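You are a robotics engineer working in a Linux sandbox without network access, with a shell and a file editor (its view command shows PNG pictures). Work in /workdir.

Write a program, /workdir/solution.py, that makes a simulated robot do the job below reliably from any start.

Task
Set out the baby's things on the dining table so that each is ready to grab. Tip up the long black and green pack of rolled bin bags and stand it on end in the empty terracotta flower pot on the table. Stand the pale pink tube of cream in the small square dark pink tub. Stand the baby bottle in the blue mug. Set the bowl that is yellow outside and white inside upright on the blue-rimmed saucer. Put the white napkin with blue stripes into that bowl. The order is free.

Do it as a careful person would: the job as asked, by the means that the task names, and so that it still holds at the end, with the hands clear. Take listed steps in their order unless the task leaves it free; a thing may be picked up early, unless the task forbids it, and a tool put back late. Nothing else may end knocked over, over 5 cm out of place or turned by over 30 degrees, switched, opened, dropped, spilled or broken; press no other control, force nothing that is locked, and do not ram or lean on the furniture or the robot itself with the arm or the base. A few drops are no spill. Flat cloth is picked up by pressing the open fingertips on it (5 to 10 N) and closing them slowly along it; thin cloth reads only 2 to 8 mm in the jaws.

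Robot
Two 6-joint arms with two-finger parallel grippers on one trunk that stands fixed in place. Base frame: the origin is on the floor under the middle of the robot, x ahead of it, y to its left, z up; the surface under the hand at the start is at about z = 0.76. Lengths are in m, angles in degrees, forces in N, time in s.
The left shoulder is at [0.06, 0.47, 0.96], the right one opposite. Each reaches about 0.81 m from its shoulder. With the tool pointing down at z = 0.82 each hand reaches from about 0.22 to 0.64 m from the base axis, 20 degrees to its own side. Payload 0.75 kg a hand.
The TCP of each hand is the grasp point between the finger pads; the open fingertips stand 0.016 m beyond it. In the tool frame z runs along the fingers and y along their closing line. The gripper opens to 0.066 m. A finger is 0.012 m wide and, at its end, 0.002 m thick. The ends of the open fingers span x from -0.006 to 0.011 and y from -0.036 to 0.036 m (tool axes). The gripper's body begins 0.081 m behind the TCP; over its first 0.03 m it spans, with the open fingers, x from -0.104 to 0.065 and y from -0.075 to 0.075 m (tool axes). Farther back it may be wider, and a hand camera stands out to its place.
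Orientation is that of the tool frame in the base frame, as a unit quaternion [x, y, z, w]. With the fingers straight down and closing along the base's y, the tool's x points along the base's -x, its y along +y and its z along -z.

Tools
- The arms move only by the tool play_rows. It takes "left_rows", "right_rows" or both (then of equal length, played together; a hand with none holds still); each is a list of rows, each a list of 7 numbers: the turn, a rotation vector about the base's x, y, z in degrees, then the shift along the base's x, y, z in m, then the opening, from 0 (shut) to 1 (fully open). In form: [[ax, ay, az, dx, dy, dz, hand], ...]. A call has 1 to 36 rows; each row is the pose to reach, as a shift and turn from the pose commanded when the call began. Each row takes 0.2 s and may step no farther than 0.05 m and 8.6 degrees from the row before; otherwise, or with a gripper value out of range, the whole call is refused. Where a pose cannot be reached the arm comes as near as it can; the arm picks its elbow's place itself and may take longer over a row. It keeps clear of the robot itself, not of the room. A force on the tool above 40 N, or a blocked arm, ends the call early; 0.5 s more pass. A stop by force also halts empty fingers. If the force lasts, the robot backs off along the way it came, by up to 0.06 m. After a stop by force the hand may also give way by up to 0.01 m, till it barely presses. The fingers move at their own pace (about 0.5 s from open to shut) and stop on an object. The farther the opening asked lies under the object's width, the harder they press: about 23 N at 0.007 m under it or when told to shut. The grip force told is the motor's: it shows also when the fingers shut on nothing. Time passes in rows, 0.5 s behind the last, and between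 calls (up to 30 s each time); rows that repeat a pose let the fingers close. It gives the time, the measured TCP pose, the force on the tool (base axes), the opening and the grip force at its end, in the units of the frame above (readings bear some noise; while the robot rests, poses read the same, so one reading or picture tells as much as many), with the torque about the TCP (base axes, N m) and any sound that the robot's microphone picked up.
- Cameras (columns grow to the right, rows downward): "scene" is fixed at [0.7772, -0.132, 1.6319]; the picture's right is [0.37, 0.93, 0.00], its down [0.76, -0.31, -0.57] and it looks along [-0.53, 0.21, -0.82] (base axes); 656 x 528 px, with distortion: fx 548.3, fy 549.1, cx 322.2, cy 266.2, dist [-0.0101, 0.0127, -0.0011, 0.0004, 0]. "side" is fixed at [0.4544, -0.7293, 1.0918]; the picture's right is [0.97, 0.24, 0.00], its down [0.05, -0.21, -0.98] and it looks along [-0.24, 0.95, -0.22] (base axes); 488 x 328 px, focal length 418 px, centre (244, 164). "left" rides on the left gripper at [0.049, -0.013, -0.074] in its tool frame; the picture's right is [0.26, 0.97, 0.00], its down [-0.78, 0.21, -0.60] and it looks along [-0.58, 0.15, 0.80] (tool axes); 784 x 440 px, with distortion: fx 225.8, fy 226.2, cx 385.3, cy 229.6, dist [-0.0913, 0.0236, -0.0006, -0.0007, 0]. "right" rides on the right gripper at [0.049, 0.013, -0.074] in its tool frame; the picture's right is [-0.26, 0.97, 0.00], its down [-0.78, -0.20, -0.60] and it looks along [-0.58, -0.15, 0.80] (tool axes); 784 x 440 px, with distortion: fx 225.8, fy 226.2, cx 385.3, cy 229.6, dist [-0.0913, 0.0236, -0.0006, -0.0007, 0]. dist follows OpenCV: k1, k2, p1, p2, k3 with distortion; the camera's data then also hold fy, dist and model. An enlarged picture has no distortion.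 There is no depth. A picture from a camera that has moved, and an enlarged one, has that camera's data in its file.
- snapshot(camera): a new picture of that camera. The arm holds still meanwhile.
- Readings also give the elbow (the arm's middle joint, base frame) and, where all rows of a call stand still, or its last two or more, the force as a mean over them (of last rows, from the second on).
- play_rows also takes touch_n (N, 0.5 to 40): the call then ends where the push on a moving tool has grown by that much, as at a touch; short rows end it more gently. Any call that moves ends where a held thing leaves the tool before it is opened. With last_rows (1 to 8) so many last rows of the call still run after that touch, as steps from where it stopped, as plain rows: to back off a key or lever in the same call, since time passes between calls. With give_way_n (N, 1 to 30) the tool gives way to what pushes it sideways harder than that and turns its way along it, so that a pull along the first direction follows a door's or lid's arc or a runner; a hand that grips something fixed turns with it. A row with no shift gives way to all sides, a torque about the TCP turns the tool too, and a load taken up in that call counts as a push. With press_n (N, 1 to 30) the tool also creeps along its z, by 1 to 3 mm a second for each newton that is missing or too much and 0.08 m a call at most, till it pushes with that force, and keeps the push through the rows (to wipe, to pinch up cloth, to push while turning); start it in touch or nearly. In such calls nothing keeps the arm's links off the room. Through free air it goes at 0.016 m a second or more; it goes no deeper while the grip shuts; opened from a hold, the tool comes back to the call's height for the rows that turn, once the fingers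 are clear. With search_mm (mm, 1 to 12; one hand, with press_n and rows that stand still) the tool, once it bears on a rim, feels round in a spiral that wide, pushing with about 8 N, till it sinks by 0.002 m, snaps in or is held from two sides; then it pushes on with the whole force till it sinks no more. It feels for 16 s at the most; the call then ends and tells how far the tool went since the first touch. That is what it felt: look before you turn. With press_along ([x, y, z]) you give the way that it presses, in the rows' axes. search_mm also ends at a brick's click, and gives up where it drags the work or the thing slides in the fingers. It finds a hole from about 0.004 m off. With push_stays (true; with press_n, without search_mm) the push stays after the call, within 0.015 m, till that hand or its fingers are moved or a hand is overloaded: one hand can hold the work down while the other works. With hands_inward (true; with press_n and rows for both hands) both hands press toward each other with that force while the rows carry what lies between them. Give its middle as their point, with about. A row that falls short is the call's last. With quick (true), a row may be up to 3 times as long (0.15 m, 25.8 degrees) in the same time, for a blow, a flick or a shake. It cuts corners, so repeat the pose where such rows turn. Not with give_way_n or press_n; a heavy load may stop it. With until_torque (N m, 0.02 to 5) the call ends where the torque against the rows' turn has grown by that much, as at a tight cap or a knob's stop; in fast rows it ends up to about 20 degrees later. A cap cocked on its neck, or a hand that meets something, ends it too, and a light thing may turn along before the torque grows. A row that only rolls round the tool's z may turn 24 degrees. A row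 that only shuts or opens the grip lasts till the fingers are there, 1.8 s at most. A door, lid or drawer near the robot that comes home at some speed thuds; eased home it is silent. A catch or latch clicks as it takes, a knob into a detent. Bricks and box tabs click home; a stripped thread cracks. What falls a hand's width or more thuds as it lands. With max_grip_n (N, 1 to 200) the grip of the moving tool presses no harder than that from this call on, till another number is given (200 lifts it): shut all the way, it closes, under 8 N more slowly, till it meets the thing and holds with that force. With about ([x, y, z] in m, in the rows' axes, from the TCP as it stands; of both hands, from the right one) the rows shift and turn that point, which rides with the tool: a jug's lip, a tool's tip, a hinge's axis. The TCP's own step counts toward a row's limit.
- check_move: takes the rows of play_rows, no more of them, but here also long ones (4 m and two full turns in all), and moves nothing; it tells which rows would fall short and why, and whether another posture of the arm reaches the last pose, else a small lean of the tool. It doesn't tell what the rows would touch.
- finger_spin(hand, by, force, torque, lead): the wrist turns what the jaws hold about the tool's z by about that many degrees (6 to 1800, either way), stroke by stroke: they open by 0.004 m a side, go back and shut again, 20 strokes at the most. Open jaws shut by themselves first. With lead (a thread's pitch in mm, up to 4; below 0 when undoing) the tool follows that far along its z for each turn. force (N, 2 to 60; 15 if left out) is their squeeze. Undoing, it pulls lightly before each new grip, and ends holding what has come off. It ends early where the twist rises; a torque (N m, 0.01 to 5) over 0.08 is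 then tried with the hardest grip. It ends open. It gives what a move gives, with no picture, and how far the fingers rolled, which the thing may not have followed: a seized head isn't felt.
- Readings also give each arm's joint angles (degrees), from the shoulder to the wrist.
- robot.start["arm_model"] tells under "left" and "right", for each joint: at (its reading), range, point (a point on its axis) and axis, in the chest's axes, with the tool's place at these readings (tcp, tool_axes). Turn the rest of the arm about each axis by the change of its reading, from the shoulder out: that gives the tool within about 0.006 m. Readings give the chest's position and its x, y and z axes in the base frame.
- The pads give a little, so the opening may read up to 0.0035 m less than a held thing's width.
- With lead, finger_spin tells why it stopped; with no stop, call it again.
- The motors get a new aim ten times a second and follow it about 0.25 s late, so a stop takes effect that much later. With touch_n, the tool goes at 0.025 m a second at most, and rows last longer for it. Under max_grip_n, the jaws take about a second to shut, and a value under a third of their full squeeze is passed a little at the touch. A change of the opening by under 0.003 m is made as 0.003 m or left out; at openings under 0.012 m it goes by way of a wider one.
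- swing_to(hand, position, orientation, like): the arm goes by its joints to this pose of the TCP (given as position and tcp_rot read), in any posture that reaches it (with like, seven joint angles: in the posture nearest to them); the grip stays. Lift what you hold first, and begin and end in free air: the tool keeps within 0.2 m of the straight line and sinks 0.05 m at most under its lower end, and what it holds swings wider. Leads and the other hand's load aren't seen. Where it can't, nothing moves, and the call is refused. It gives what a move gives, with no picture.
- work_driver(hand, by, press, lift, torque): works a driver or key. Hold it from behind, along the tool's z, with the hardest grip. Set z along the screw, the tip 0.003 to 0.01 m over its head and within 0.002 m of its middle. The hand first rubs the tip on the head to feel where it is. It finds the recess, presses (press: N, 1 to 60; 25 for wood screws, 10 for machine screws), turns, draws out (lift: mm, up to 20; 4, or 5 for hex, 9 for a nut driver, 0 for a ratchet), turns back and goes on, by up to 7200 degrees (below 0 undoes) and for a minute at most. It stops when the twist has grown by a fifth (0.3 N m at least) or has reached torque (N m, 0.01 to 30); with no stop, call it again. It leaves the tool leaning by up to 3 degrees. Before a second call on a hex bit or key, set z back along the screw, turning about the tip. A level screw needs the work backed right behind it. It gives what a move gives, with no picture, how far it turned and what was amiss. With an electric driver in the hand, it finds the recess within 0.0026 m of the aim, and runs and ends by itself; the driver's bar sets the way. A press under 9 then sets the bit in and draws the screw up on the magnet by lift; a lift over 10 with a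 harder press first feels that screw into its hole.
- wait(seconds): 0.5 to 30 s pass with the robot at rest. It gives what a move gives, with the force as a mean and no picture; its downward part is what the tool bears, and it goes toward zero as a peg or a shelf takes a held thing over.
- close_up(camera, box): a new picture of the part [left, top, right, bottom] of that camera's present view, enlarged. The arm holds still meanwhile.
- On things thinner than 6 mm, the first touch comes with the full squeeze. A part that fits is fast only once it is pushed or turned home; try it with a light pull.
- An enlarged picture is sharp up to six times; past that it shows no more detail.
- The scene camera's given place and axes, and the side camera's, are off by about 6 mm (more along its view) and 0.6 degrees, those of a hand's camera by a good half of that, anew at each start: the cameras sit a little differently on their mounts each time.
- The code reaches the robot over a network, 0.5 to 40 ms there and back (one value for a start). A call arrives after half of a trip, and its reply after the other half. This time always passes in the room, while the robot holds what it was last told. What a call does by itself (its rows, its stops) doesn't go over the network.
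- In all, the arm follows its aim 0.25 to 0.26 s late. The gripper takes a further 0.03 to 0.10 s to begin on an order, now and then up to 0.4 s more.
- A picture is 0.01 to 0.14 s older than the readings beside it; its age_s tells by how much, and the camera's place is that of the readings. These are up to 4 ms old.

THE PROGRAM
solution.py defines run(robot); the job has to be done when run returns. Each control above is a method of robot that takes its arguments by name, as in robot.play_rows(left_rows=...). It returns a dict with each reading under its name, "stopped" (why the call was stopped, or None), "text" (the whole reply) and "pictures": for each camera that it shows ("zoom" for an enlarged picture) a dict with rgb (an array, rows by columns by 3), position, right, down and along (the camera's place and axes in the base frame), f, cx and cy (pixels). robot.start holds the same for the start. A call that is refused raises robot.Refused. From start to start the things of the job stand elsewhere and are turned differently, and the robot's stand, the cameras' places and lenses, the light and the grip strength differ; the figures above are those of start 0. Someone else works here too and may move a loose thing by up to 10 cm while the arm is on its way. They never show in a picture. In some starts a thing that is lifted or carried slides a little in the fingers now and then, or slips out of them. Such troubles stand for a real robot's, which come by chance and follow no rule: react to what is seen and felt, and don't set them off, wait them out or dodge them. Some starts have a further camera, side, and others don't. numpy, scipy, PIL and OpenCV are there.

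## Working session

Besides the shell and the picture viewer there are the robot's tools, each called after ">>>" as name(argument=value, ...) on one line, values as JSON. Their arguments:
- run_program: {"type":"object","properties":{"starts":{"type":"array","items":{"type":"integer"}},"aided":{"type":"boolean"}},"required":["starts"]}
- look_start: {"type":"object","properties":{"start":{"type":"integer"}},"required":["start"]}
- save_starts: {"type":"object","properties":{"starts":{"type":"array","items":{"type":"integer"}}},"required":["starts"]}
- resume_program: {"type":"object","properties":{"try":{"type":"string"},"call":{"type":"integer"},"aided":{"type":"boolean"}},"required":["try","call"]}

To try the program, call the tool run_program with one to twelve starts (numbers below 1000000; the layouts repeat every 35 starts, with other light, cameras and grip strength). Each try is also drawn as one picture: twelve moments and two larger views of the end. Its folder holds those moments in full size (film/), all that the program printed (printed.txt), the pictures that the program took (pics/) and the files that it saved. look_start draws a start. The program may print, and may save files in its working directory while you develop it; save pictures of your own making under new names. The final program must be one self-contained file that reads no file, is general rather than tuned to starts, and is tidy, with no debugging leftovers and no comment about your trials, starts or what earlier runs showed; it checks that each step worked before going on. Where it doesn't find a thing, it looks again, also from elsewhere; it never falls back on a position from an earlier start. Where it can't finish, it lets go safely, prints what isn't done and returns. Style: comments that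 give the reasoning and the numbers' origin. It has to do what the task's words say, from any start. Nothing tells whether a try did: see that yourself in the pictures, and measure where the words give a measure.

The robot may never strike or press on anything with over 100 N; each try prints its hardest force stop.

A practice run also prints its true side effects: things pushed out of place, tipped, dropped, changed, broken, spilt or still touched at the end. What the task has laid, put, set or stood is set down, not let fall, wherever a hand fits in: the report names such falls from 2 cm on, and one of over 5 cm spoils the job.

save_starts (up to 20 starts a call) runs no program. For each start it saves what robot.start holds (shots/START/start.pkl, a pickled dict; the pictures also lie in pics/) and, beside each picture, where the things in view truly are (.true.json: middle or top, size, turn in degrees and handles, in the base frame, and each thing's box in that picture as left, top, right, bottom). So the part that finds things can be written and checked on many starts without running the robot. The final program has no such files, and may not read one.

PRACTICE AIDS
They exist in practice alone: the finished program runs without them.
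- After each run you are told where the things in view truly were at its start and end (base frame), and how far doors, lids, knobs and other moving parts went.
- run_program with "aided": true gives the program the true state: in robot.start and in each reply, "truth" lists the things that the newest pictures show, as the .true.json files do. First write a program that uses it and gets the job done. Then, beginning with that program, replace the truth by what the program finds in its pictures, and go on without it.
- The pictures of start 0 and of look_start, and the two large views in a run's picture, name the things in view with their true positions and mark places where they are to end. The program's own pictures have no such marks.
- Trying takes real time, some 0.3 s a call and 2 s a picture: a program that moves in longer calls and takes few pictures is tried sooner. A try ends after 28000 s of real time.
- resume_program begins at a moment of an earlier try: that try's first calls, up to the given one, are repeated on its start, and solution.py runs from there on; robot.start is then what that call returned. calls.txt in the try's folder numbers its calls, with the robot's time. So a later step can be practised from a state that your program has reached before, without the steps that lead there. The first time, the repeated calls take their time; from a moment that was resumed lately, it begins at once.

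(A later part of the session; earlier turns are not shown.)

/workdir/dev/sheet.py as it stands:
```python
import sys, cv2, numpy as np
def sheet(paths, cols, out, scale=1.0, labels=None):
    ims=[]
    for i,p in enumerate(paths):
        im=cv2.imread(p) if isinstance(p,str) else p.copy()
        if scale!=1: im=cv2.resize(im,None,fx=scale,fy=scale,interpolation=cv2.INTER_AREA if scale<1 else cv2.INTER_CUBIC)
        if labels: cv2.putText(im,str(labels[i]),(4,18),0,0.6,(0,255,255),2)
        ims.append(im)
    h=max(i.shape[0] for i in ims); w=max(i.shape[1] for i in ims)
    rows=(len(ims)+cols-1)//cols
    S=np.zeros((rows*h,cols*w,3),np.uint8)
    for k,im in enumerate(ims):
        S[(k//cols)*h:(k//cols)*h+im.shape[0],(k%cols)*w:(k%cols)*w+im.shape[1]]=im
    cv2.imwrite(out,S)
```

View /workdir/view/s0.jpg

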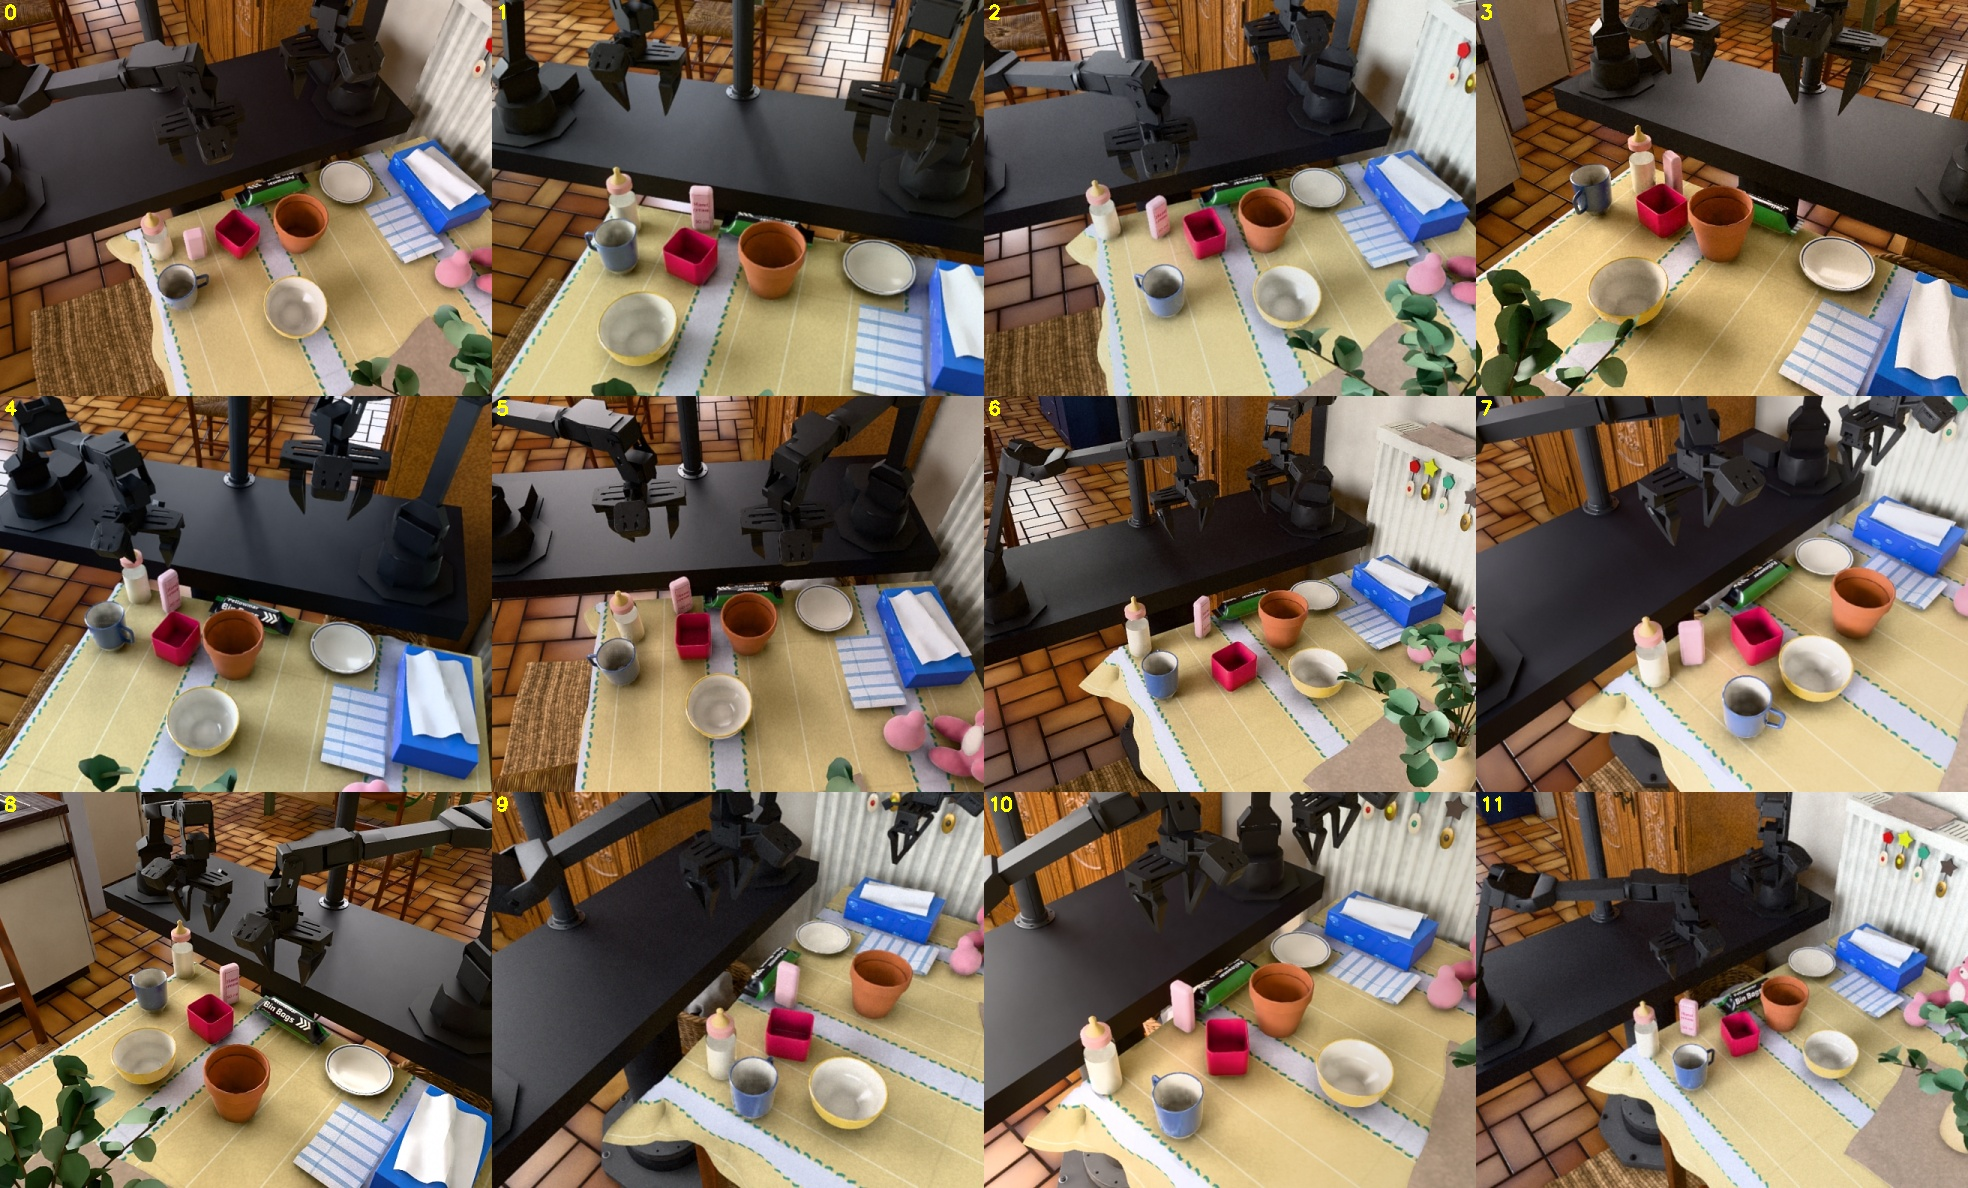

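```bash
cd /workdir; python3 -c "
import sys; sys.path.insert(0,'dev')
from sheet import *
r=range(12)
sheet([f'shots/{i}/pics/000_side.png' for i in r],4,f'view/side0.jpg',1,list(r))
import json,pickle,os
for i in range(40):
    t=json.load(open(f'shots/{i}/pics/000_scene.true.json'))['things']
    d=pickle.load(open(f'shots/{i}/start.pkl','rb'))
    s=f'{i:2d} '
    for n in ['roll of bin bags','flower pot','hand cream tube','sponge caddy','baby bottle','tea mug','breakfast bowl','saucer']:
        x=[a for a in t if a['name']==n and 'centre' in a]
        a=x[0]; s+='|%s t%d'%(','.join('%d'%(1000*v) for v in a['size']),a['tilt'])
    n=[a for a in t if a['name']=='napkin'][0]
    print(s,n['top_z'],n['corners'][0], np.round(d['pictures']['scene']['position'],2),d['pictures']['scene']['f'],d['pictures']['scene']['rgb'].shape, np.round(d['pictures']['side']['position'],2),d['pictures']['left']['f'],d['pictures']['left']['rgb'].shape)
"
```

```text
 0 |190,50,53 t2|120,120,108 t0|45,25,110 t0|75,85,65 t0|54,54,164 t0|109,76,90 t0|130,130,66 t0|136,136,18 t0 0.776 [0.524, 0.36, 0.77] [ 0.78 -0.13  1.63] 548.3 (528, 656, 3) [ 0.45 -0.73  1.09] 225.8 (440, 784, 3)
 1 |190,50,53 t2|120,120,108 t0|45,25,110 t0|75,85,65 t0|54,54,164 t0|109,76,90 t0|130,130,66 t0|136,136,18 t0 0.776 [0.524, 0.36, 0.77] [0.96 0.29 1.53] 677.3 (528, 656, 3) [ 1.12 -0.75  1.22] 225.8 (440, 784, 3)
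 2 |190,50,53 t2|120,120,108 t0|45,25,110 t0|75,85,65 t0|54,54,164 t0|109,76,90 t0|130,130,66 t0|136,136,18 t0 0.776 [0.524, 0.36, 0.77] [ 0.95 -0.1   1.57] 603.7 (528, 656, 3) [0.96 0.62 1.31] 225.8 (440, 784, 3)
 3 |190,50,53 t2|120,120,108 t0|45,25,110 t0|75,85,65 t0|54,54,164 t0|109,76,90 t0|130,130,66 t0|136,136,18 t0 0.776 [0.574, 0.31, 0.77] [0.93 0.45 1.41] 626.8 (528, 656, 3) [ 1.07 -0.77  1.33] 225.8 (440, 784, 3)
 4 |190,50,53 t2|120,120,108 t0|45,25,110 t0|75,85,65 t0|54,54,164 t0|109,76,90 t0|130,130,66 t0|136,136,18 t0 0.776 [0.524, 0.36, 0.77] [0.92 0.33 1.58] 632.1 (528, 656, 3) [ 1.04 -0.36  1.09] 225.8 (440, 784, 3)
 5 |190,50,53 t2|120,120,108 t0|45,25,110 t0|75,85,65 t0|54,54,164 t0|109,76,90 t0|130,130,66 t0|136,136,18 t0 0.776 [0.524, 0.31, 0.77] [0.81 0.04 1.58] 547.6 (528, 656, 3) [0.91 0.58 1.16] 225.8 (440, 784, 3)
 6 |190,50,53 t2|120,120,108 t0|45,25,110 t0|75,85,65 t0|54,54,164 t0|109,76,90 t0|130,130,66 t0|136,136,18 t0 0.776 [0.574, 0.31, 0.77] [ 1.24 -0.45  1.63] 698.3 (528, 656, 3) [ 0.63 -1.1   1.25] 225.8 (440, 784, 3)
 7 |190,50,53 t2|120,120,108 t0|45,25,110 t0|75,85,65 t0|54,54,164 t0|109,76,90 t0|130,130,66 t0|136,136,18 t0 0.776 [0.524, 0.31, 0.77] [ 0.68 -0.46  1.47] 591.9 (528, 656, 3) [ 1.12 -1.2   1.4 ] 225.8 (440, 784, 3)
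 8 |190,50,53 t2|120,120,108 t0|45,25,110 t0|75,85,65 t0|54,54,164 t0|109,76,90 t0|130,130,66 t0|136,136,18 t0 0.776 [0.524, 0.36, 0.77] [0.89 0.55 1.47] 597.0 (528, 656, 3) [ 1.07 -0.35  1.09] 225.8 (440, 784, 3)
 9 |190,50,53 t2|120,120,108 t0|45,25,110 t0|75,85,65 t0|54,54,164 t0|109,76,90 t0|130,130,66 t0|136,136,18 t0 0.776 [0.574, 0.36, 0.77] [ 0.64 -0.52  1.44] 592.3 (528, 656, 3) [1.04 0.49 1.3 ] 225.8 (440, 784, 3)
10 |190,50,53 t2|120,120,108 t0|45,25,110 t0|75,85,65 t0|54,54,164 t0|109,76,90 t0|130,130,66 t0|136,136,18 t0 0.776 [0.524, 0.36, 0.77] [ 0.79 -0.47  1.5 ] 698.3 (528, 656, 3) [1.05 0.51 1.33] 225.8 (440, 784, 3)
11 |190,50,53 t2|120,120,108 t0|45,25,110 t0|75,85,65 t0|54,54,164 t0|109,76,90 t0|130,130,66 t0|136,136,18 t0 0.776 [0.574, 0.36, 0.77] [ 1.08 -0.58  1.74] 698.3 (528, 656, 3) [ 0.8  -1.02  1.29] 225.8 (440, 784, 3)
12 |190,50,53 t2|120,120,108 t0|45,25,110 t0|75,85,65 t0|54,54,164 t0|109,76,90 t0|130,130,66 t0|136,136,18 t0 0.776 [0.574, 0.36, 0.77] [1.02 0.33 1.53] 698.3 (528, 656, 3) [ 0.98 -0.47  1.19] 225.8 (440, 784, 3)
13 |190,50,53 t2|120,120,108 t0|45,25,110 t0|75,85,65 t0|54,54,164 t0|109,76,90 t0|130,130,66 t0|136,136,18 t0 0.776 [0.574, 0.31, 0.77] [ 0.96 -0.14  1.52] 576.4 (528, 656, 3) [ 1.27 -0.63  1.31] 225.8 (440, 784, 3)
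14 |190,50,53 t2|120,120,108 t0|45,25,110 t0|75,85,65 t0|54,54,164 t0|109,76,90 t0|130,130,66 t0|136,136,18 t0 0.776 [0.524, 0.36, 0.77] [ 1.   -0.04  1.43] 603.3 (528, 656, 3) [ 1.1  -0.73  1.29] 225.8 (440, 784, 3)
15 |190,50,53 t2|120,120,108 t0|45,25,110 t0|75,85,65 t0|54,54,164 t0|109,76,90 t0|130,130,66 t0|136,136,18 t0 0.776 [0.524, 0.36, 0.77] [ 0.78 -0.43  1.41] 637.7 (528, 656, 3) [ 1.04 -1.24  1.38] 225.8 (440, 784, 3)
16 |190,50,53 t2|120,120,108 t0|45,25,110 t0|75,85,65 t0|54,54,164 t0|109,76,90 t0|130,130,66 t0|136,136,18 t0 0.776 [0.574, 0.31, 0.77] [0.95 0.57 1.42] 655.5 (528, 656, 3) [ 0.23 -1.06  1.26] 225.8 (440, 784, 3)
17 |190,50,53 t2|120,120,108 t0|45,25,110 t0|75,85,65 t0|54,54,164 t0|109,76,90 t0|130,130,66 t0|136,136,18 t0 0.776 [0.524, 0.31, 0.77] [ 1.03 -0.28  1.84] 698.3 (528, 656, 3) [ 0.47 -1.08  1.3 ] 225.8 (440, 784, 3)
18 |190,50,53 t2|120,120,108 t0|45,25,110 t0|75,85,65 t0|54,54,164 t0|109,76,90 t0|130,130,66 t0|136,136,18 t0 0.776 [0.524, 0.31, 0.77] [0.83 0.46 1.53] 588.3 (528, 656, 3) [ 0.64 -1.03  1.25] 225.8 (440, 784, 3)
19 |190,50,53 t2|120,120,108 t0|45,25,110 t0|75,85,65 t0|54,54,164 t0|109,76,90 t0|130,130,66 t0|136,136,18 t0 0.776 [0.524, 0.36, 0.77] [0.86 0.56 1.48] 597.8 (528, 656, 3) [ 0.48 -0.75  1.13] 225.8 (440, 784, 3)
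20 |190,50,53 t2|120,120,108 t0|45,25,110 t0|75,85,65 t0|54,54,164 t0|109,76,90 t0|130,130,66 t0|136,136,18 t0 0.776 [0.524, 0.36, 0.77] [ 0.86 -0.26  1.52] 631.4 (528, 656, 3) [ 0.08 -0.71  1.13] 225.8 (440, 784, 3)
21 |190,50,53 t2|120,120,108 t0|45,25,110 t0|75,85,65 t0|54,54,164 t0|109,76,90 t0|130,130,66 t0|136,136,18 t0 0.776 [0.524, 0.36, 0.77] [ 0.79 -0.26  1.53] 612.1 (528, 656, 3) [0.95 0.65 1.13] 225.8 (440, 784, 3)
22 |190,50,53 t2|120,120,108 t0|45,25,110 t0|75,85,65 t0|54,54,164 t0|109,76,90 t0|130,130,66 t0|136,136,18 t0 0.776 [0.574, 0.31, 0.77] [0.81 0.41 1.61] 560.2 (528, 656, 3) [ 0.85 -1.    1.14] 225.8 (440, 784, 3)
23 |190,50,53 t2|120,120,108 t0|45,25,110 t0|75,85,65 t0|54,54,164 t0|109,76,90 t0|130,130,66 t0|136,136,18 t0 0.776 [0.574, 0.31, 0.77] [1.08 0.22 1.42] 644.1 (528, 656, 3) [ 1.27 -0.63  1.35] 225.8 (440, 784, 3)
24 |190,50,53 t2|120,120,108 t0|45,25,110 t0|75,85,65 t0|54,54,164 t0|109,76,90 t0|130,130,66 t0|136,136,18 t0 0.776 [0.574, 0.31, 0.77] [ 1.17 -0.49  1.65] 698.3 (528, 656, 3) [1.04 0.58 1.2 ] 225.8 (440, 784, 3)
25 |190,50,53 t2|120,120,108 t0|45,25,110 t0|75,85,65 t0|54,54,164 t0|109,76,90 t0|130,130,66 t0|136,136,18 t0 0.776 [0.574, 0.31, 0.77] [0.95 0.49 1.4 ] 633.2 (528, 656, 3) [ 0.16 -1.07  1.24] 225.8 (440, 784, 3)
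26 |190,50,53 t2|120,120,108 t0|45,25,110 t0|75,85,65 t0|54,54,164 t0|109,76,90 t0|130,130,66 t0|136,136,18 t0 0.776 [0.574, 0.31, 0.77] [ 0.53 -0.61  1.42] 587.2 (528, 656, 3) [1.11 0.12 1.24] 225.8 (440, 784, 3)
27 |190,50,53 t2|120,120,108 t0|45,25,110 t0|75,85,65 t0|54,54,164 t0|109,76,90 t0|130,130,66 t0|136,136,18 t0 0.776 [0.524, 0.31, 0.77] [ 0.84 -0.29  1.52] 550.5 (528, 656, 3) [0.97 0.59 1.2 ] 225.8 (440, 784, 3)
28 |190,50,53 t2|120,120,108 t0|45,25,110 t0|75,85,65 t0|54,54,164 t0|109,76,90 t0|130,130,66 t0|136,136,18 t0 0.776 [0.574, 0.31, 0.77] [0.89 0.34 1.6 ] 620.4 (528, 656, 3) [ 0.87 -0.58  1.15] 225.8 (440, 784, 3)
29 |190,50,53 t2|120,120,108 t0|45,25,110 t0|75,85,65 t0|54,54,164 t0|109,76,90 t0|130,130,66 t0|136,136,18 t0 0.776 [0.524, 0.36, 0.77] [ 0.76 -0.14  1.67] 570.8 (528, 656, 3) [0.93 0.66 1.23] 225.8 (440, 784, 3)
30 |190,50,53 t2|120,120,108 t0|45,25,110 t0|75,85,65 t0|54,54,164 t0|109,76,90 t0|130,130,66 t0|136,136,18 t0 0.776 [0.574, 0.31, 0.77] [1.   0.26 1.49] 595.0 (528, 656, 3) [ 1.3  -0.62  1.15] 225.8 (440, 784, 3)
31 |190,50,53 t2|120,120,108 t0|45,25,110 t0|75,85,65 t0|54,54,164 t0|109,76,90 t0|130,130,66 t0|136,136,18 t0 0.776 [0.524, 0.36, 0.77] [0.71 0.55 1.6 ] 526.2 (528, 656, 3) [ 0.53 -1.1   1.14] 225.8 (440, 784, 3)
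32 |190,50,53 t2|120,120,108 t0|45,25,110 t0|75,85,65 t0|54,54,164 t0|109,76,90 t0|130,130,66 t0|136,136,18 t0 0.776 [0.524, 0.36, 0.77] [ 0.94 -0.17  1.47] 626.9 (528, 656, 3) [ 0.19 -1.44  1.47] 225.8 (440, 784, 3)
33 |190,50,53 t2|120,120,108 t0|45,25,110 t0|75,85,65 t0|54,54,164 t0|109,76,90 t0|130,130,66 t0|136,136,18 t0 0.776 [0.574, 0.36, 0.77] [1.   0.33 1.49] 619.0 (528, 656, 3) [ 1.38 -0.53  1.13] 225.8 (440, 784, 3)
34 |190,50,53 t2|120,120,108 t0|45,25,110 t0|75,85,65 t0|54,54,164 t0|109,76,90 t0|130,130,66 t0|136,136,18 t0 0.776 [0.574, 0.31, 0.77] [ 0.53 -0.55  1.54] 567.7 (528, 656, 3) [1.   0.59 1.19] 225.8 (440, 784, 3)
35 |190,50,53 t2|120,120,108 t0|45,25,110 t0|75,85,65 t0|54,54,164 t0|109,76,90 t0|130,130,66 t0|136,136,18 t0 0.776 [0.524, 0.36, 0.77] [ 0.73 -0.23  1.62] 594.8 (528, 656, 3) [ 0.43 -0.73  1.1 ] 225.8 (440, 784, 3)
36 |190,50,53 t2|120,120,108 t0|45,25,110 t0|75,85,65 t0|54,54,164 t0|109,76,90 t0|130,130,66 t0|136,136,18 t0 0.776 [0.524, 0.36, 0.77] [1.05 0.21 1.42] 681.9 (528, 656, 3) [ 1.15 -1.16  1.47] 225.8 (440, 784, 3)
37 |190,50,53 t2|120,120,108 t0|45,25,110 t0|75,85,65 t0|54,54,164 t0|109,76,90 t0|130,130,66 t0|136,136,18 t0 0.776 [0.524, 0.36, 0.77] [1.28 0.08 2.3 ] 698.3 (528, 656, 3) [ 0.42 -0.78  1.16] 225.8 (440, 784, 3)
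38 |190,50,53 t2|120,120,108 t0|45,25,110 t0|75,85,65 t0|54,54,164 t0|109,76,90 t0|130,130,66 t0|136,136,18 t0 0.776 [0.574, 0.31, 0.77] [ 0.73 -0.51  1.4 ] 592.8 (528, 656, 3) [0.93 0.59 1.24] 225.8 (440, 784, 3)
39 |190,50,53 t2|120,120,108 t0|45,25,110 t0|75,85,65 t0|54,54,164 t0|109,76,90 t0|130,130,66 t0|136,136,18 t0 0.776 [0.524, 0.36, 0.77] [ 1.05 -0.09  1.4 ] 683.4 (528, 656, 3) [ 1.02 -0.83  1.32] 225.8 (440, 784, 3)
```

View /workdir/view/s1.jpg

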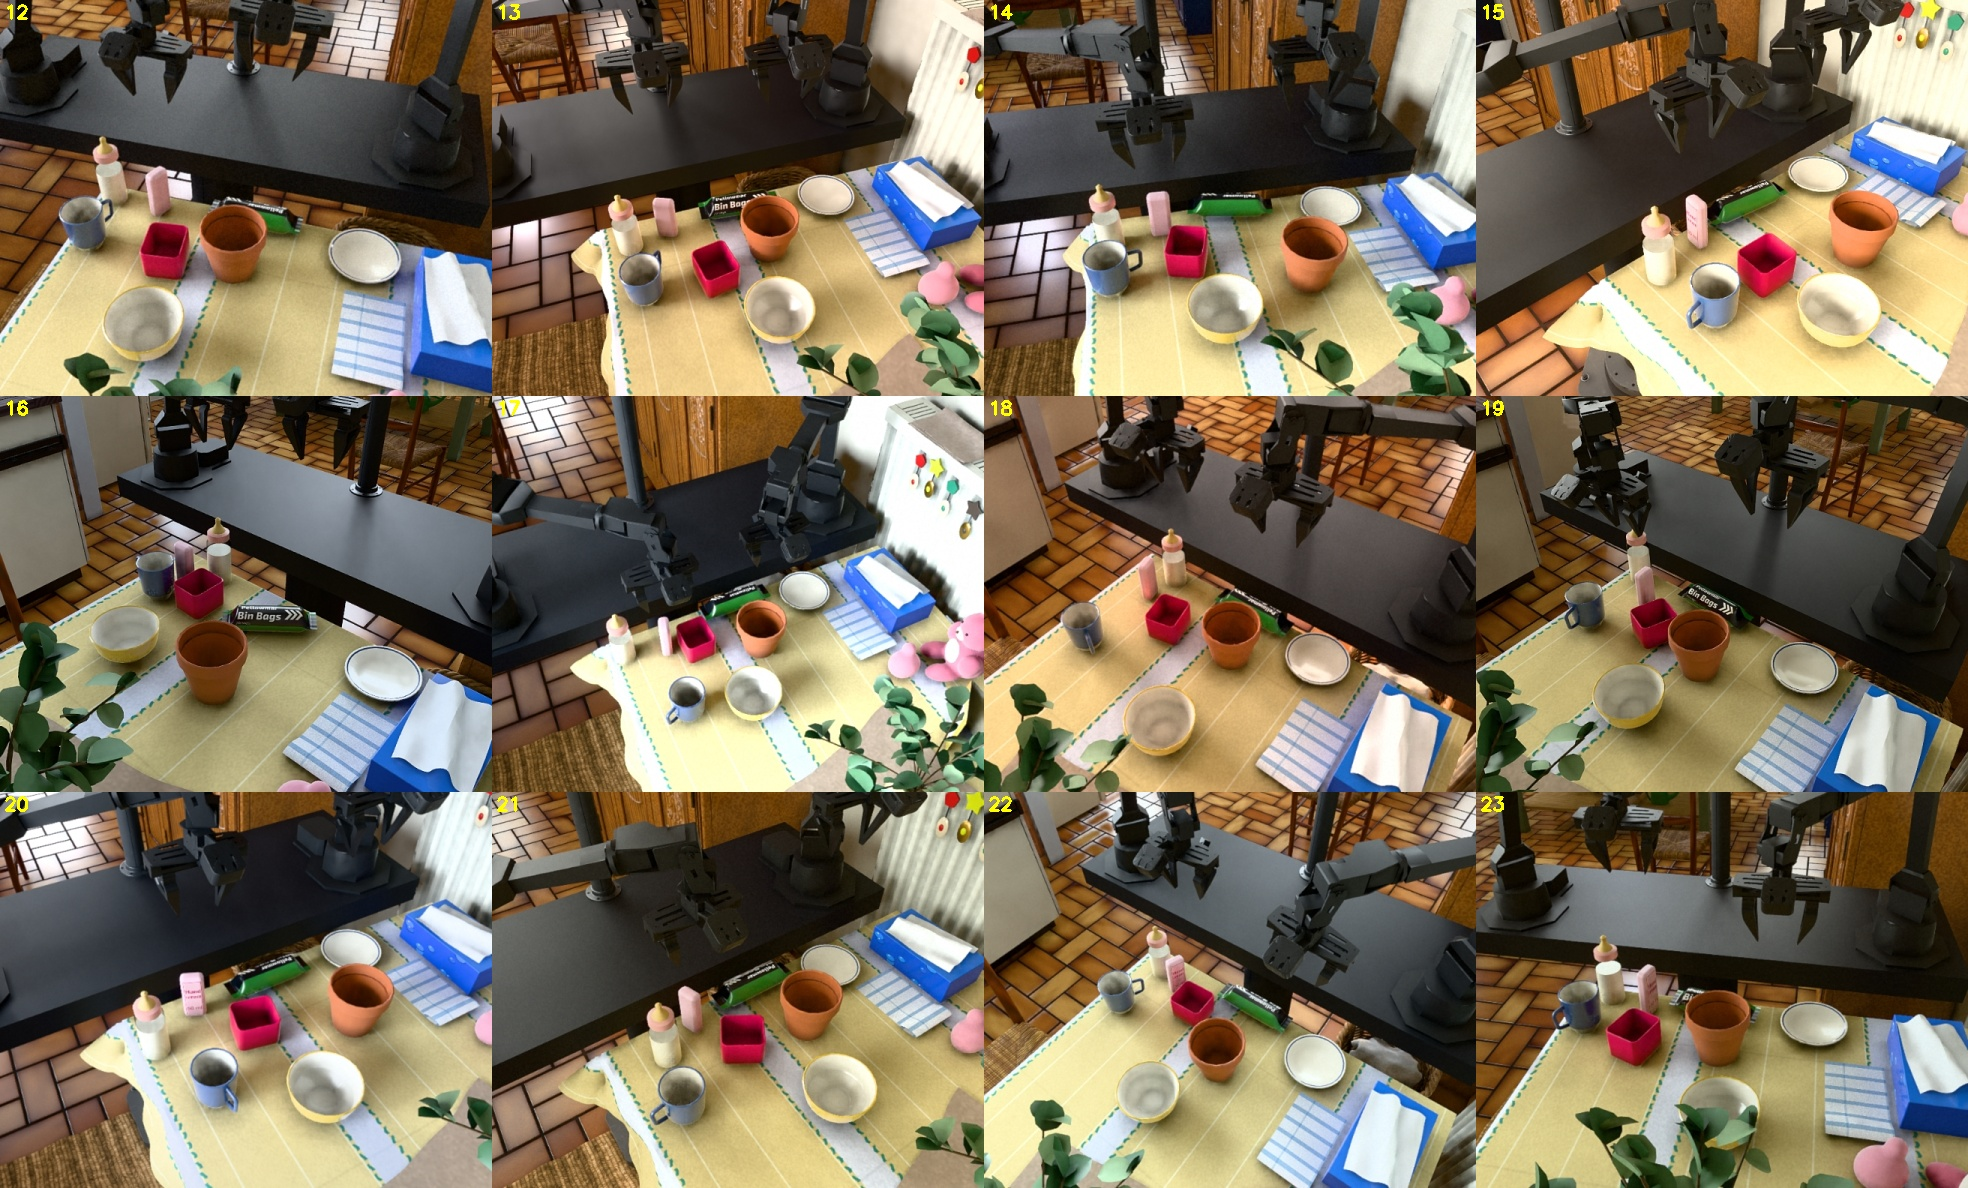

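View /workdir/view/side0.jpg

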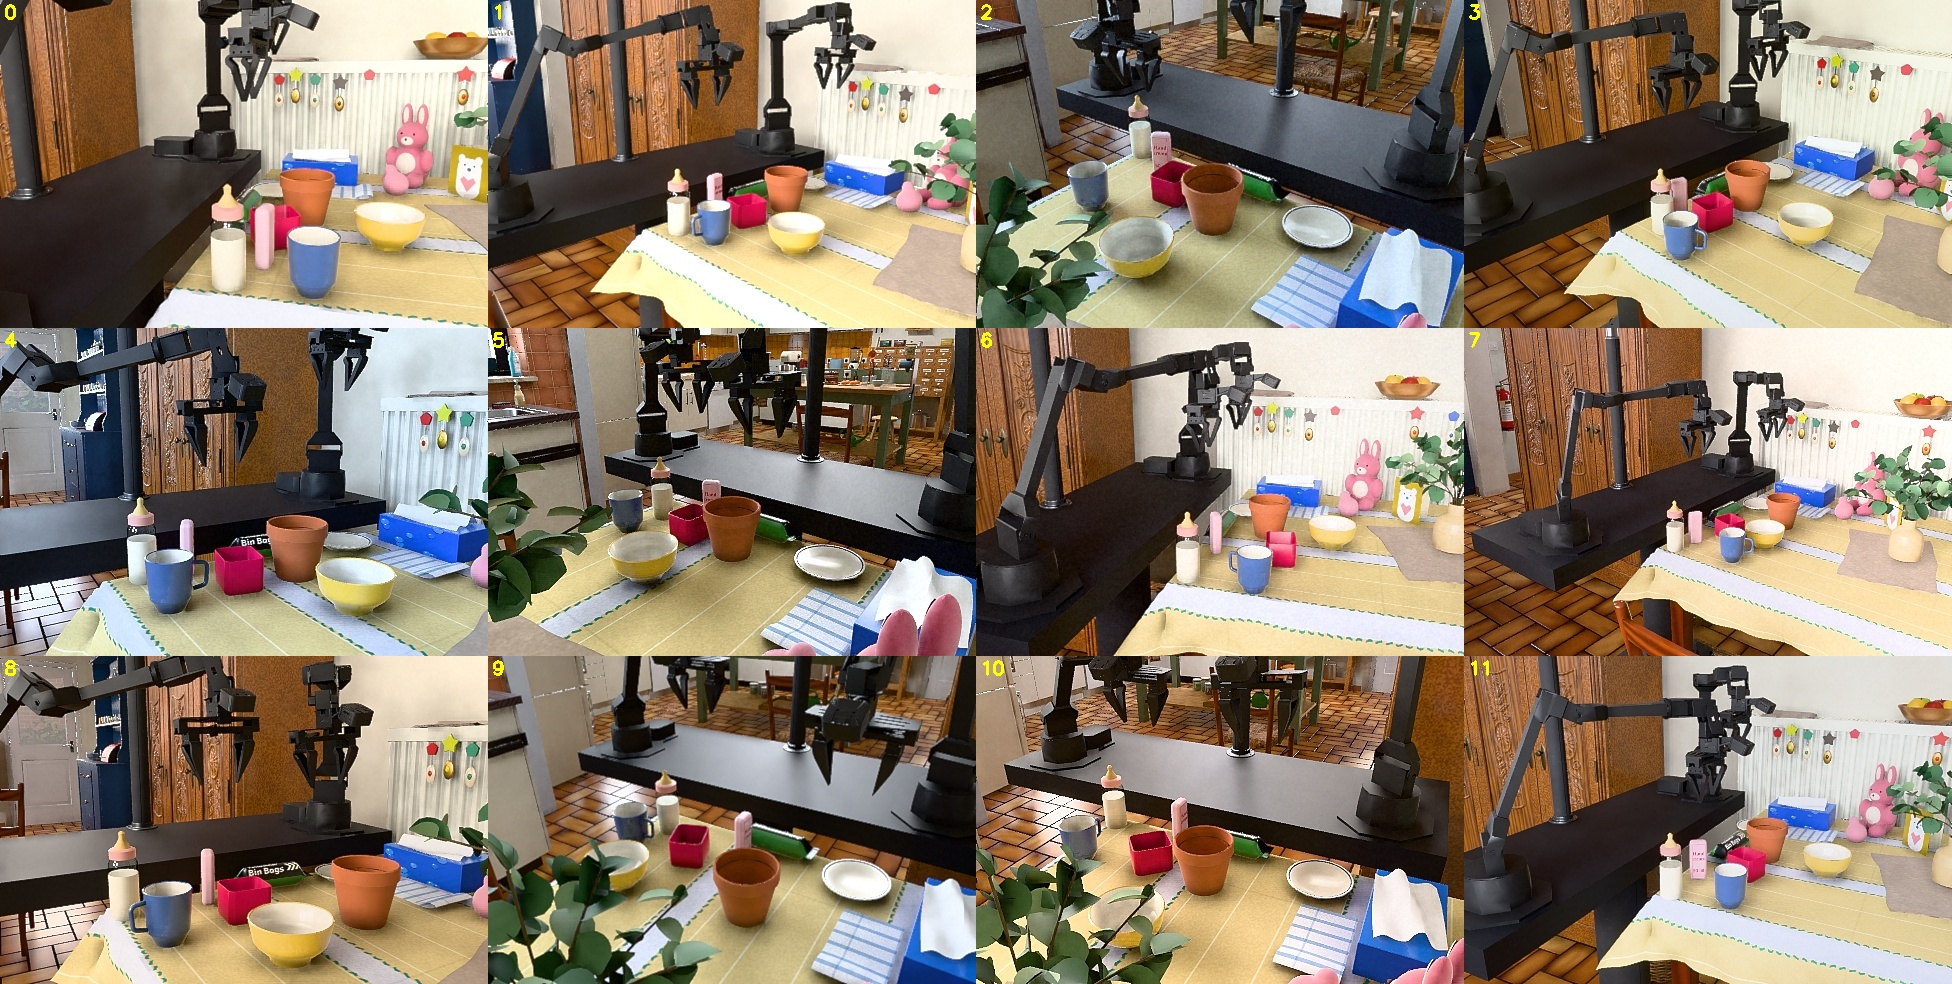

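```bash
cd /workdir; cat > solution.py <<'E'
import numpy as np, pickle, time
from scipy.spatial.transform import Rotation as Rot
def proj(p,X):
    d=np.array(X)-p['position']
    z=d@p['along']
    return p['cx']+p['f']*(d@p['right'])/z, p['cy']+p['f']*(d@p['down'])/z, p['f']/z
def run(robot):
    s=robot.start
    print([k for k in s.keys()]); print(dir(robot))
    T={t['name']:t for t in s['truth'] if 'centre' in t} if isinstance(s['truth'],list) else None
    print(s['truth'] if T is None else T.keys())
    log=[]
    for cam in ['side','scene']:
        p=s['pictures'][cam]
        pts=[(T[n]['centre'],r) for n,r in [('baby bottle',.11),('tea mug',.08),('hand cream tube',.08),('flower pot',.1),('breakfast bowl',.1),('roll of bin bags',.12),('saucer',.1),('napkin',.13)]]
        pts.append((np.array(s['right_position'])+[0,0,.09],.16))
        for X,r in pts:
            u,v,k=proj(p,X)
            h,w=p['rgb'].shape[:2]
            box=[int(max(0,u-k*r)),int(max(0,v-k*r)),int(min(w,u+k*r)),int(min(h,v+k*r))]
            try:
                o=robot.close_up(camera=cam,box=box)
                print(cam,box,o['text'],{c:{a:(b.shape if a=='rgb' else b) for a,b in q.items()} for c,q in o['pictures'].items()})
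            except robot.Refused as e: print('refused',e)
    o=robot.play_rows(left_rows=[[0,0,0,0.02*i,0,0,1] for i in range(1,4)])
    print(o['text'],o.keys(),o['pictures'].keys())
    o=robot.check_move(left_rows=[[0,0,0,-0.1,-0.05,-0.35,1],[0,0,0,0.5,0,-0.3,1]])
    print(o)
    o=robot.snapshot(camera='left'); print(o['text'],o.keys())
    o=robot.wait(seconds=0.5); print(o['text'],o.keys())
E
```

```text
(no output)
```

>>> run_program(starts=[0], aided=true)

```text
start 0: the program ran to its end; ended at 3 s after 22 calls; force stops 0; side effects: none; picture: runs/003_start0/film.png
truly, at the start (base frame, m): roll of bin bags middle [0.229, 0.16, 0.786], turned -90.0 degrees; flower pot top [0.37, 0.16, 0.767], turned -90.0 degrees; hand cream tube middle [0.323, -0.073, 0.815], turned -96.0 degrees; pink caddy top [0.323, 0.027, 0.764], turned 118.0 degrees; baby bottle middle [0.28, -0.149, 0.842], turned 12.0 degrees; tea mug top [0.41, -0.138, 0.765], turned 89.0 degrees; breakfast bowl middle [0.536, 0.071, 0.793], turned -9.0 degrees; saucer middle [0.27, 0.35, 0.769], turned -90.0 degrees; napkin middle [0.431, 0.421, 0.762], its own corners [[0.347, 0.47, 0.76], [0.347, 0.47, 0.761], [0.346, 0.469, 0.761], [0.347, 0.47, 0.761]], 28% lying open; sponge caddy middle [0.323, 0.027, 0.792], turned 118.0 degrees; tea mug middle [0.41, -0.124, 0.805], turned 89.0 degrees; flower pot middle [0.37, 0.16, 0.814], turned -90.0 degrees
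truly, at the end (base frame, m): roll of bin bags middle [0.229, 0.16, 0.786], turned -90.0 degrees; flower pot top [0.37, 0.16, 0.767], turned -90.0 degrees; hand cream tube middle [0.323, -0.073, 0.815], turned -96.0 degrees; pink caddy top [0.323, 0.027, 0.764], turned 118.0 degrees; baby bottle middle [0.28, -0.149, 0.842], turned 12.0 degrees; tea mug top [0.41, -0.138, 0.765], turned 89.0 degrees; breakfast bowl middle [0.536, 0.071, 0.793], turned -9.0 degrees; saucer middle [0.27, 0.35, 0.769], turned -90.0 degrees; napkin middle [0.431, 0.421, 0.762], its own corners [[0.347, 0.47, 0.76], [0.347, 0.47, 0.761], [0.346, 0.469, 0.761], [0.347, 0.47, 0.761]], 28% lying open; sponge caddy middle [0.323, 0.027, 0.792], turned 118.0 degrees; tea mug middle [0.41, -0.124, 0.805], turned 89.0 degrees; flower pot middle [0.37, 0.16, 0.814], turned -90.0 degrees
 bottle', 'centre': [0.28, -0.149, 0.842], 'size': [0.054, 0.054, 0.164], 'yaw': 12.0, 'tilt': 0, 'foot_top_z': [0.76, 0.924]}, {'name': 'tea mug', 'top': [0.41, -0.138, 0.765], 'size': [0.036, 0.036], 'yaw': 89.0}, {'name': 'breakfast bowl', 'centre': [0.536, 0.071, 0.793], 'size': [0.13, 0.13, 0.066], 'yaw': -9.0, 'tilt': 0, 'foot_top_z': [0.76, 0.826]}, {'name': 'saucer', 'centre': [0.27, 0.35, 0.769], 'size': [0.136, 0.136, 0.018], 'yaw': -90.0, 'tilt': 0, 'foot_top_z': [0.76, 0.778]}, {'name': 'napkin', 'centre': [0.431, 0.421, 0.762], 'corners': [[0.524, 0.36, 0.77], [0.524, 0.47, 0.771], [0.347, 0.47, 0.761], [0.347, 0.36, 0.761]], 'top_z': 0.776, 'own_corners': [[0.347, 0.47, 0.76], [0.347, 0.47, 0.761], [0.346, 0.469, 0.761], [0.347, 0.47, 0.761]], 'lies_open': 0.28}, {'name': 'sponge caddy', 'centre': [0.323, 0.027, 0.792], 'size': [0.075, 0.085, 0.065], 'yaw': 118.0, 'tilt': 0, 'foot_top_z': [0.76, 0.825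]}, {'name': 'tea mug', 'centre': [0.41, -0.124, 0.805], 'size': [0.109, 0.076, 0.09], 'yaw': 89.0, 'tilt': 0, 'foot_top_z': [0.76, 0.85]}, {'name': 'flower pot', 'centre': [0.37, 0.16, 0.814], 'size': [0.12, 0.12, 0.108], 'yaw': -90.0, 'tilt': 0, 'foot_top_z': [0.76, 0.868]}], 'pictures': {}}
taken dict_keys(['stopped', 'text', 'taken', 'truth', 'pictures'])
t: 2.8
left_position: [0.3497, 0.2032, 1.1431]
left_tcp_rot: [0.0, 1.0, 0.001, 0.0]
left_wrist_force: [-11.7, 8.9, -12.0]
left_mean force: [-11.93, 9.82, -11.95]
left_moment: [-0.25, -0.3, 0.06]
left_gripper_width: 0.0659
left_grasp_force: 0.0
left_joint angles: [42.7, 10.0, 0.0, 61.0, 0.0, 109.1, 42.6]
left_elbow: [0.1409, 0.3948, 1.245]
right_position: [0.2885, -0.026, 1.0565]
right_tcp_rot: [-0.002, 1.0, -0.006, -0.003]
right_wrist_force: [4.6, 8.8, 5.1]
right_mean force: [3.95, 8.92, 5.8]
right_moment: [-0.27, 0.04, -0.01]
right_gripper_width: 0.0659
right_grasp_force: 0.1
right_joint angles: [62.7, 32.6, 0.0, 42.8, 0.1, 105.4, 62.5]
right_elbow: [0.157, -0.2819, 1.181]
chest position: [-0.0002, 0.0, 0.96]
chest axes: [[1.0, 0.0, 0.0], [0.0, 1.0, 0.0], [0.0, 0.0, 1.0]] dict_keys(['stopped', 'text', 't', 'left_position', 'left_tcp_rot', 'left_wrist_force', 'left_mean force', 'left_moment', 'left_gripper_width', 'left_grasp_force', 'left_joint angles', 'left_elbow', 'right_position', 'right_tcp_rot', 'right_wrist_force', 'right_mean force', 'right_moment', 'right_gripper_width', 'right_grasp_force', 'right_joint angles', 'right_elbow', 'chest position', 'chest axes', 'truth', 'pictures'])
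```

```bash
cd /workdir; ls runs/003_start0 runs/003_start0/pics | head -70 | tr '\n' ' '; cut -c1-420 runs/003_start0/printed.txt | head -6;  cut -c1-900 runs/003_start0/printed.txt | sed -n '22,24p;40,48p'; cat runs/003_start0/calls.txt | cut -c1-200 | tail -5
python3 -c "
import sys,glob; sys.path.insert(0,'dev')
from sheet import *
f=sorted(glob.glob('runs/003_start0/pics/*zoom*.png'))
print([cv2.imread(x).shape for x in f])
ims=[cv2.imread(x) for x in f]
ims=[cv2.resize(i,None,fx=480/max(i.shape),fy=480/max(i.shape),interpolation=cv2.INTER_AREA) for i in ims]
sheet([ims[i] for i in [0,1,2,3,4,8,9,10,11,12,13,14,15,16,17]],4,'view/z.jpg')
"
```

```text
runs/003_start0: calls.txt film film.png pics printed.txt solution.py  runs/003_start0/pics: 000_left.json 000_left.png 000_right.json 000_right.png 000_scene.json 000_scene.png 000_side.json 000_side.png 001_zoom.json 001_zoom.png 002_zoom.json 002_zoom.png 003_zoom.json 003_zoom.png 004_zoom.json 004_zoom.png 005_zoom.json 005_zoom.png 006_zoom.json 006_zoom.png 007_zoom.json 007_zoom.png 008_zoom.json 008_zoom.png 009_zoom.json 009_zoom.png 010_zoom.json 010_zoom.png 011_zoom.json 011_zoom.png 012_zoom.json 012_zoom.png 013_zoom.json 013_zoom.png 014_zoom.json 014_zoom.png 015_zoom.json 015_zoom.png 016_zoom.json 016_zoom.png 017_zoom.json 017_zoom.png 018_zoom.json 018_zoom.png 021_left.json 021_left.png ['stopped', 'text', 't', 'left_position', 'left_tcp_rot', 'left_wrist_force', 'left_moment', 'left_gripper_width', 'left_grasp_force', 'left_joint angles', 'left_elbow', 'right_position', 'right_tcp_rot', 'right_wrist_force', 'right_moment', 'right_gripper_width', 'right_grasp_force', 'right_joint angles', 'right_elbow', 'chest position', 'chest axes', 'truth', 'pictures', 'arm_model']
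['Refused', '__class__', '__copy__', '__deepcopy__', '__delattr__', '__dict__', '__dir__', '__doc__', '__eq__', '__firstlineno__', '__format__', '__ge__', '__getattr__', '__getattribute__', '__getstate__', '__gt__', '__hash__', '__init__', '__init_subclass__', '__le__', '__lt__', '__module__', '__ne__', '__new__', '__reduce__', '__reduce_ex__', '__repr__', '__setattr__', '__sizeof__', '__static_attributes__', '__str_
dict_keys(['roll of bin bags', 'hand cream tube', 'baby bottle', 'breakfast bowl', 'saucer', 'napkin', 'sponge caddy', 'tea mug', 'flower pot'])
side [153, 164, 296, 307] 2.29 times; it has an f, cx and cy of its own {'zoom': {'position': array([ 0.4544, -0.7293,  1.0918]), 'right': array([0.9704, 0.2415, 0.    ]), 'down': array([ 0.0528, -0.212 , -0.9758]), 'along': array([-0.2357,  0.947 , -0.2185]), 'f': 959.8, 'cx': 288.7, 'cy': 0.0, 'age_s': 0.023, 'rgb': (328, 488, 3)}}
side [258, 208, 362, 312] 3.15 times; it has an f, cx and cy of its own {'zoom': {'position': array([ 0.4544, -0.7293,  1.0918]), 'right': array([0.9704, 0.2415, 0.    ]), 'down': array([ 0.0528, -0.212 , -0.9758]), 'along': array([-0.2357,  0.947 , -0.2185]), 'f': 1319.7, 'cx': 35.8, 'cy': -138.8, 'age_s': 0.053, 'rgb': (328, 488, 3)}}
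side [215, 189, 309, 283] 3.49 times; it has an f, cx and cy of its own {'zoom': {'position': array([ 0.4544, -0.7293,  1.0918]), 'right': array([0.9704, 0.2415, 0.    ]), 'down': array([ 0.0528, -0.212 , -0.9758]), 'along': array([-0.2357,  0.947 , -0.2185]), 'f': 1460.1, 'cx': 181.2, 'cy': -87.2, 'age_s': 0.05, 'rgb': (328, 488, 3)}}
t: 1.7
left_position: [0.3487, 0.2027, 1.1427]
left_tcp_rot: [0.0, 1.0, 0.001, 0.0]
chest position: [-0.0002, 0.0, 0.96]
chest axes: [[1.0, 0.0, 0.0], [0.0, 1.0, 0.0], [0.0, 0.0, 1.0]] dict_keys(['stopped', 'text', 't', 'left_position', 'left_tcp_rot', 'left_wrist_force', 'left_moment', 'left_gripper_width', 'left_grasp_force', 'left_joint angles', 'left_elbow', 'right_position', 'right_tcp_rot', 'right_wrist_force', 'right_moment', 'right_gripper_width', 'right_grasp_force', 'right_joint angles', 'right_elbow', "left joints allow a turn about the tool's z of", 'chest position', 'chest axes', 'truth', 'pictures']) dict_keys([])
{'stopped': None, 'text': 'left hand would fall short: row 2 (row 2: joint 2 at its end (1 is at the shoulder); short by 0.263 m and 0.0 degrees; no clear posture reaches the last pose from here)', 'left hand would fall short': 'row 2 (row 2: joint 2 at its end (1 is at the shoulder); short by 0.263 m and 0.0 degrees; no clear posture reaches the last pose from here)', 'truth': [{'name': 'roll of bin bags', 'centre': [0.229, 0.16, 0.786], 'size': [0.19, 0.05, 0.053], 'yaw': -90.0, 'tilt': 2, 'foot_top_z': [0.759, 0.814]}, {'name': 'flower pot', 'top': [0.37, 0.16, 0.767], 'size': [0.055, 0.055], 'yaw': -90.0}, {'name': 'hand cream tube', 'centre': [0.323, -0.073, 0.815], 'size': [0.045, 0.025, 0.11], 'yaw': -96.0, 'tilt': 0, 'foot_top_z': [0.76, 0.87]}, {'name': 'pink caddy', 'top': [0.323, 0.027, 0.764], 'size': [0.069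, 0.079], 'yaw': 118.0}, {'name': 'baby bottle', 'centre': [0.28, -0.
taken dict_keys(['stopped', 'text', 'taken', 'truth', 'pictures'])
t: 2.8
left_position: [0.3497, 0.2032, 1.1431]
left_tcp_rot: [0.0, 1.0, 0.001, 0.0]
left_wrist_force: [-11.7, 8.9, -12.0]
left_mean force: [-11.93, 9.82, -11.95]
18 0.6 s close_up
19 1.7 s play_rows
20 1.7 s check_move
21 1.7 s snapshot
22 2.8 s wait
[(328, 488, 3), (328, 488, 3), (328, 488, 3), (328, 488, 3), (328, 488, 3), (328, 488, 3), (328, 488, 3), (328, 488, 3), (328, 488, 3), (527, 656, 3), (527, 656, 3), (527, 656, 3), (527, 656, 3), (527, 656, 3), (527, 656, 3), (527, 656, 3), (527, 656, 3), (527, 656, 3)]
```

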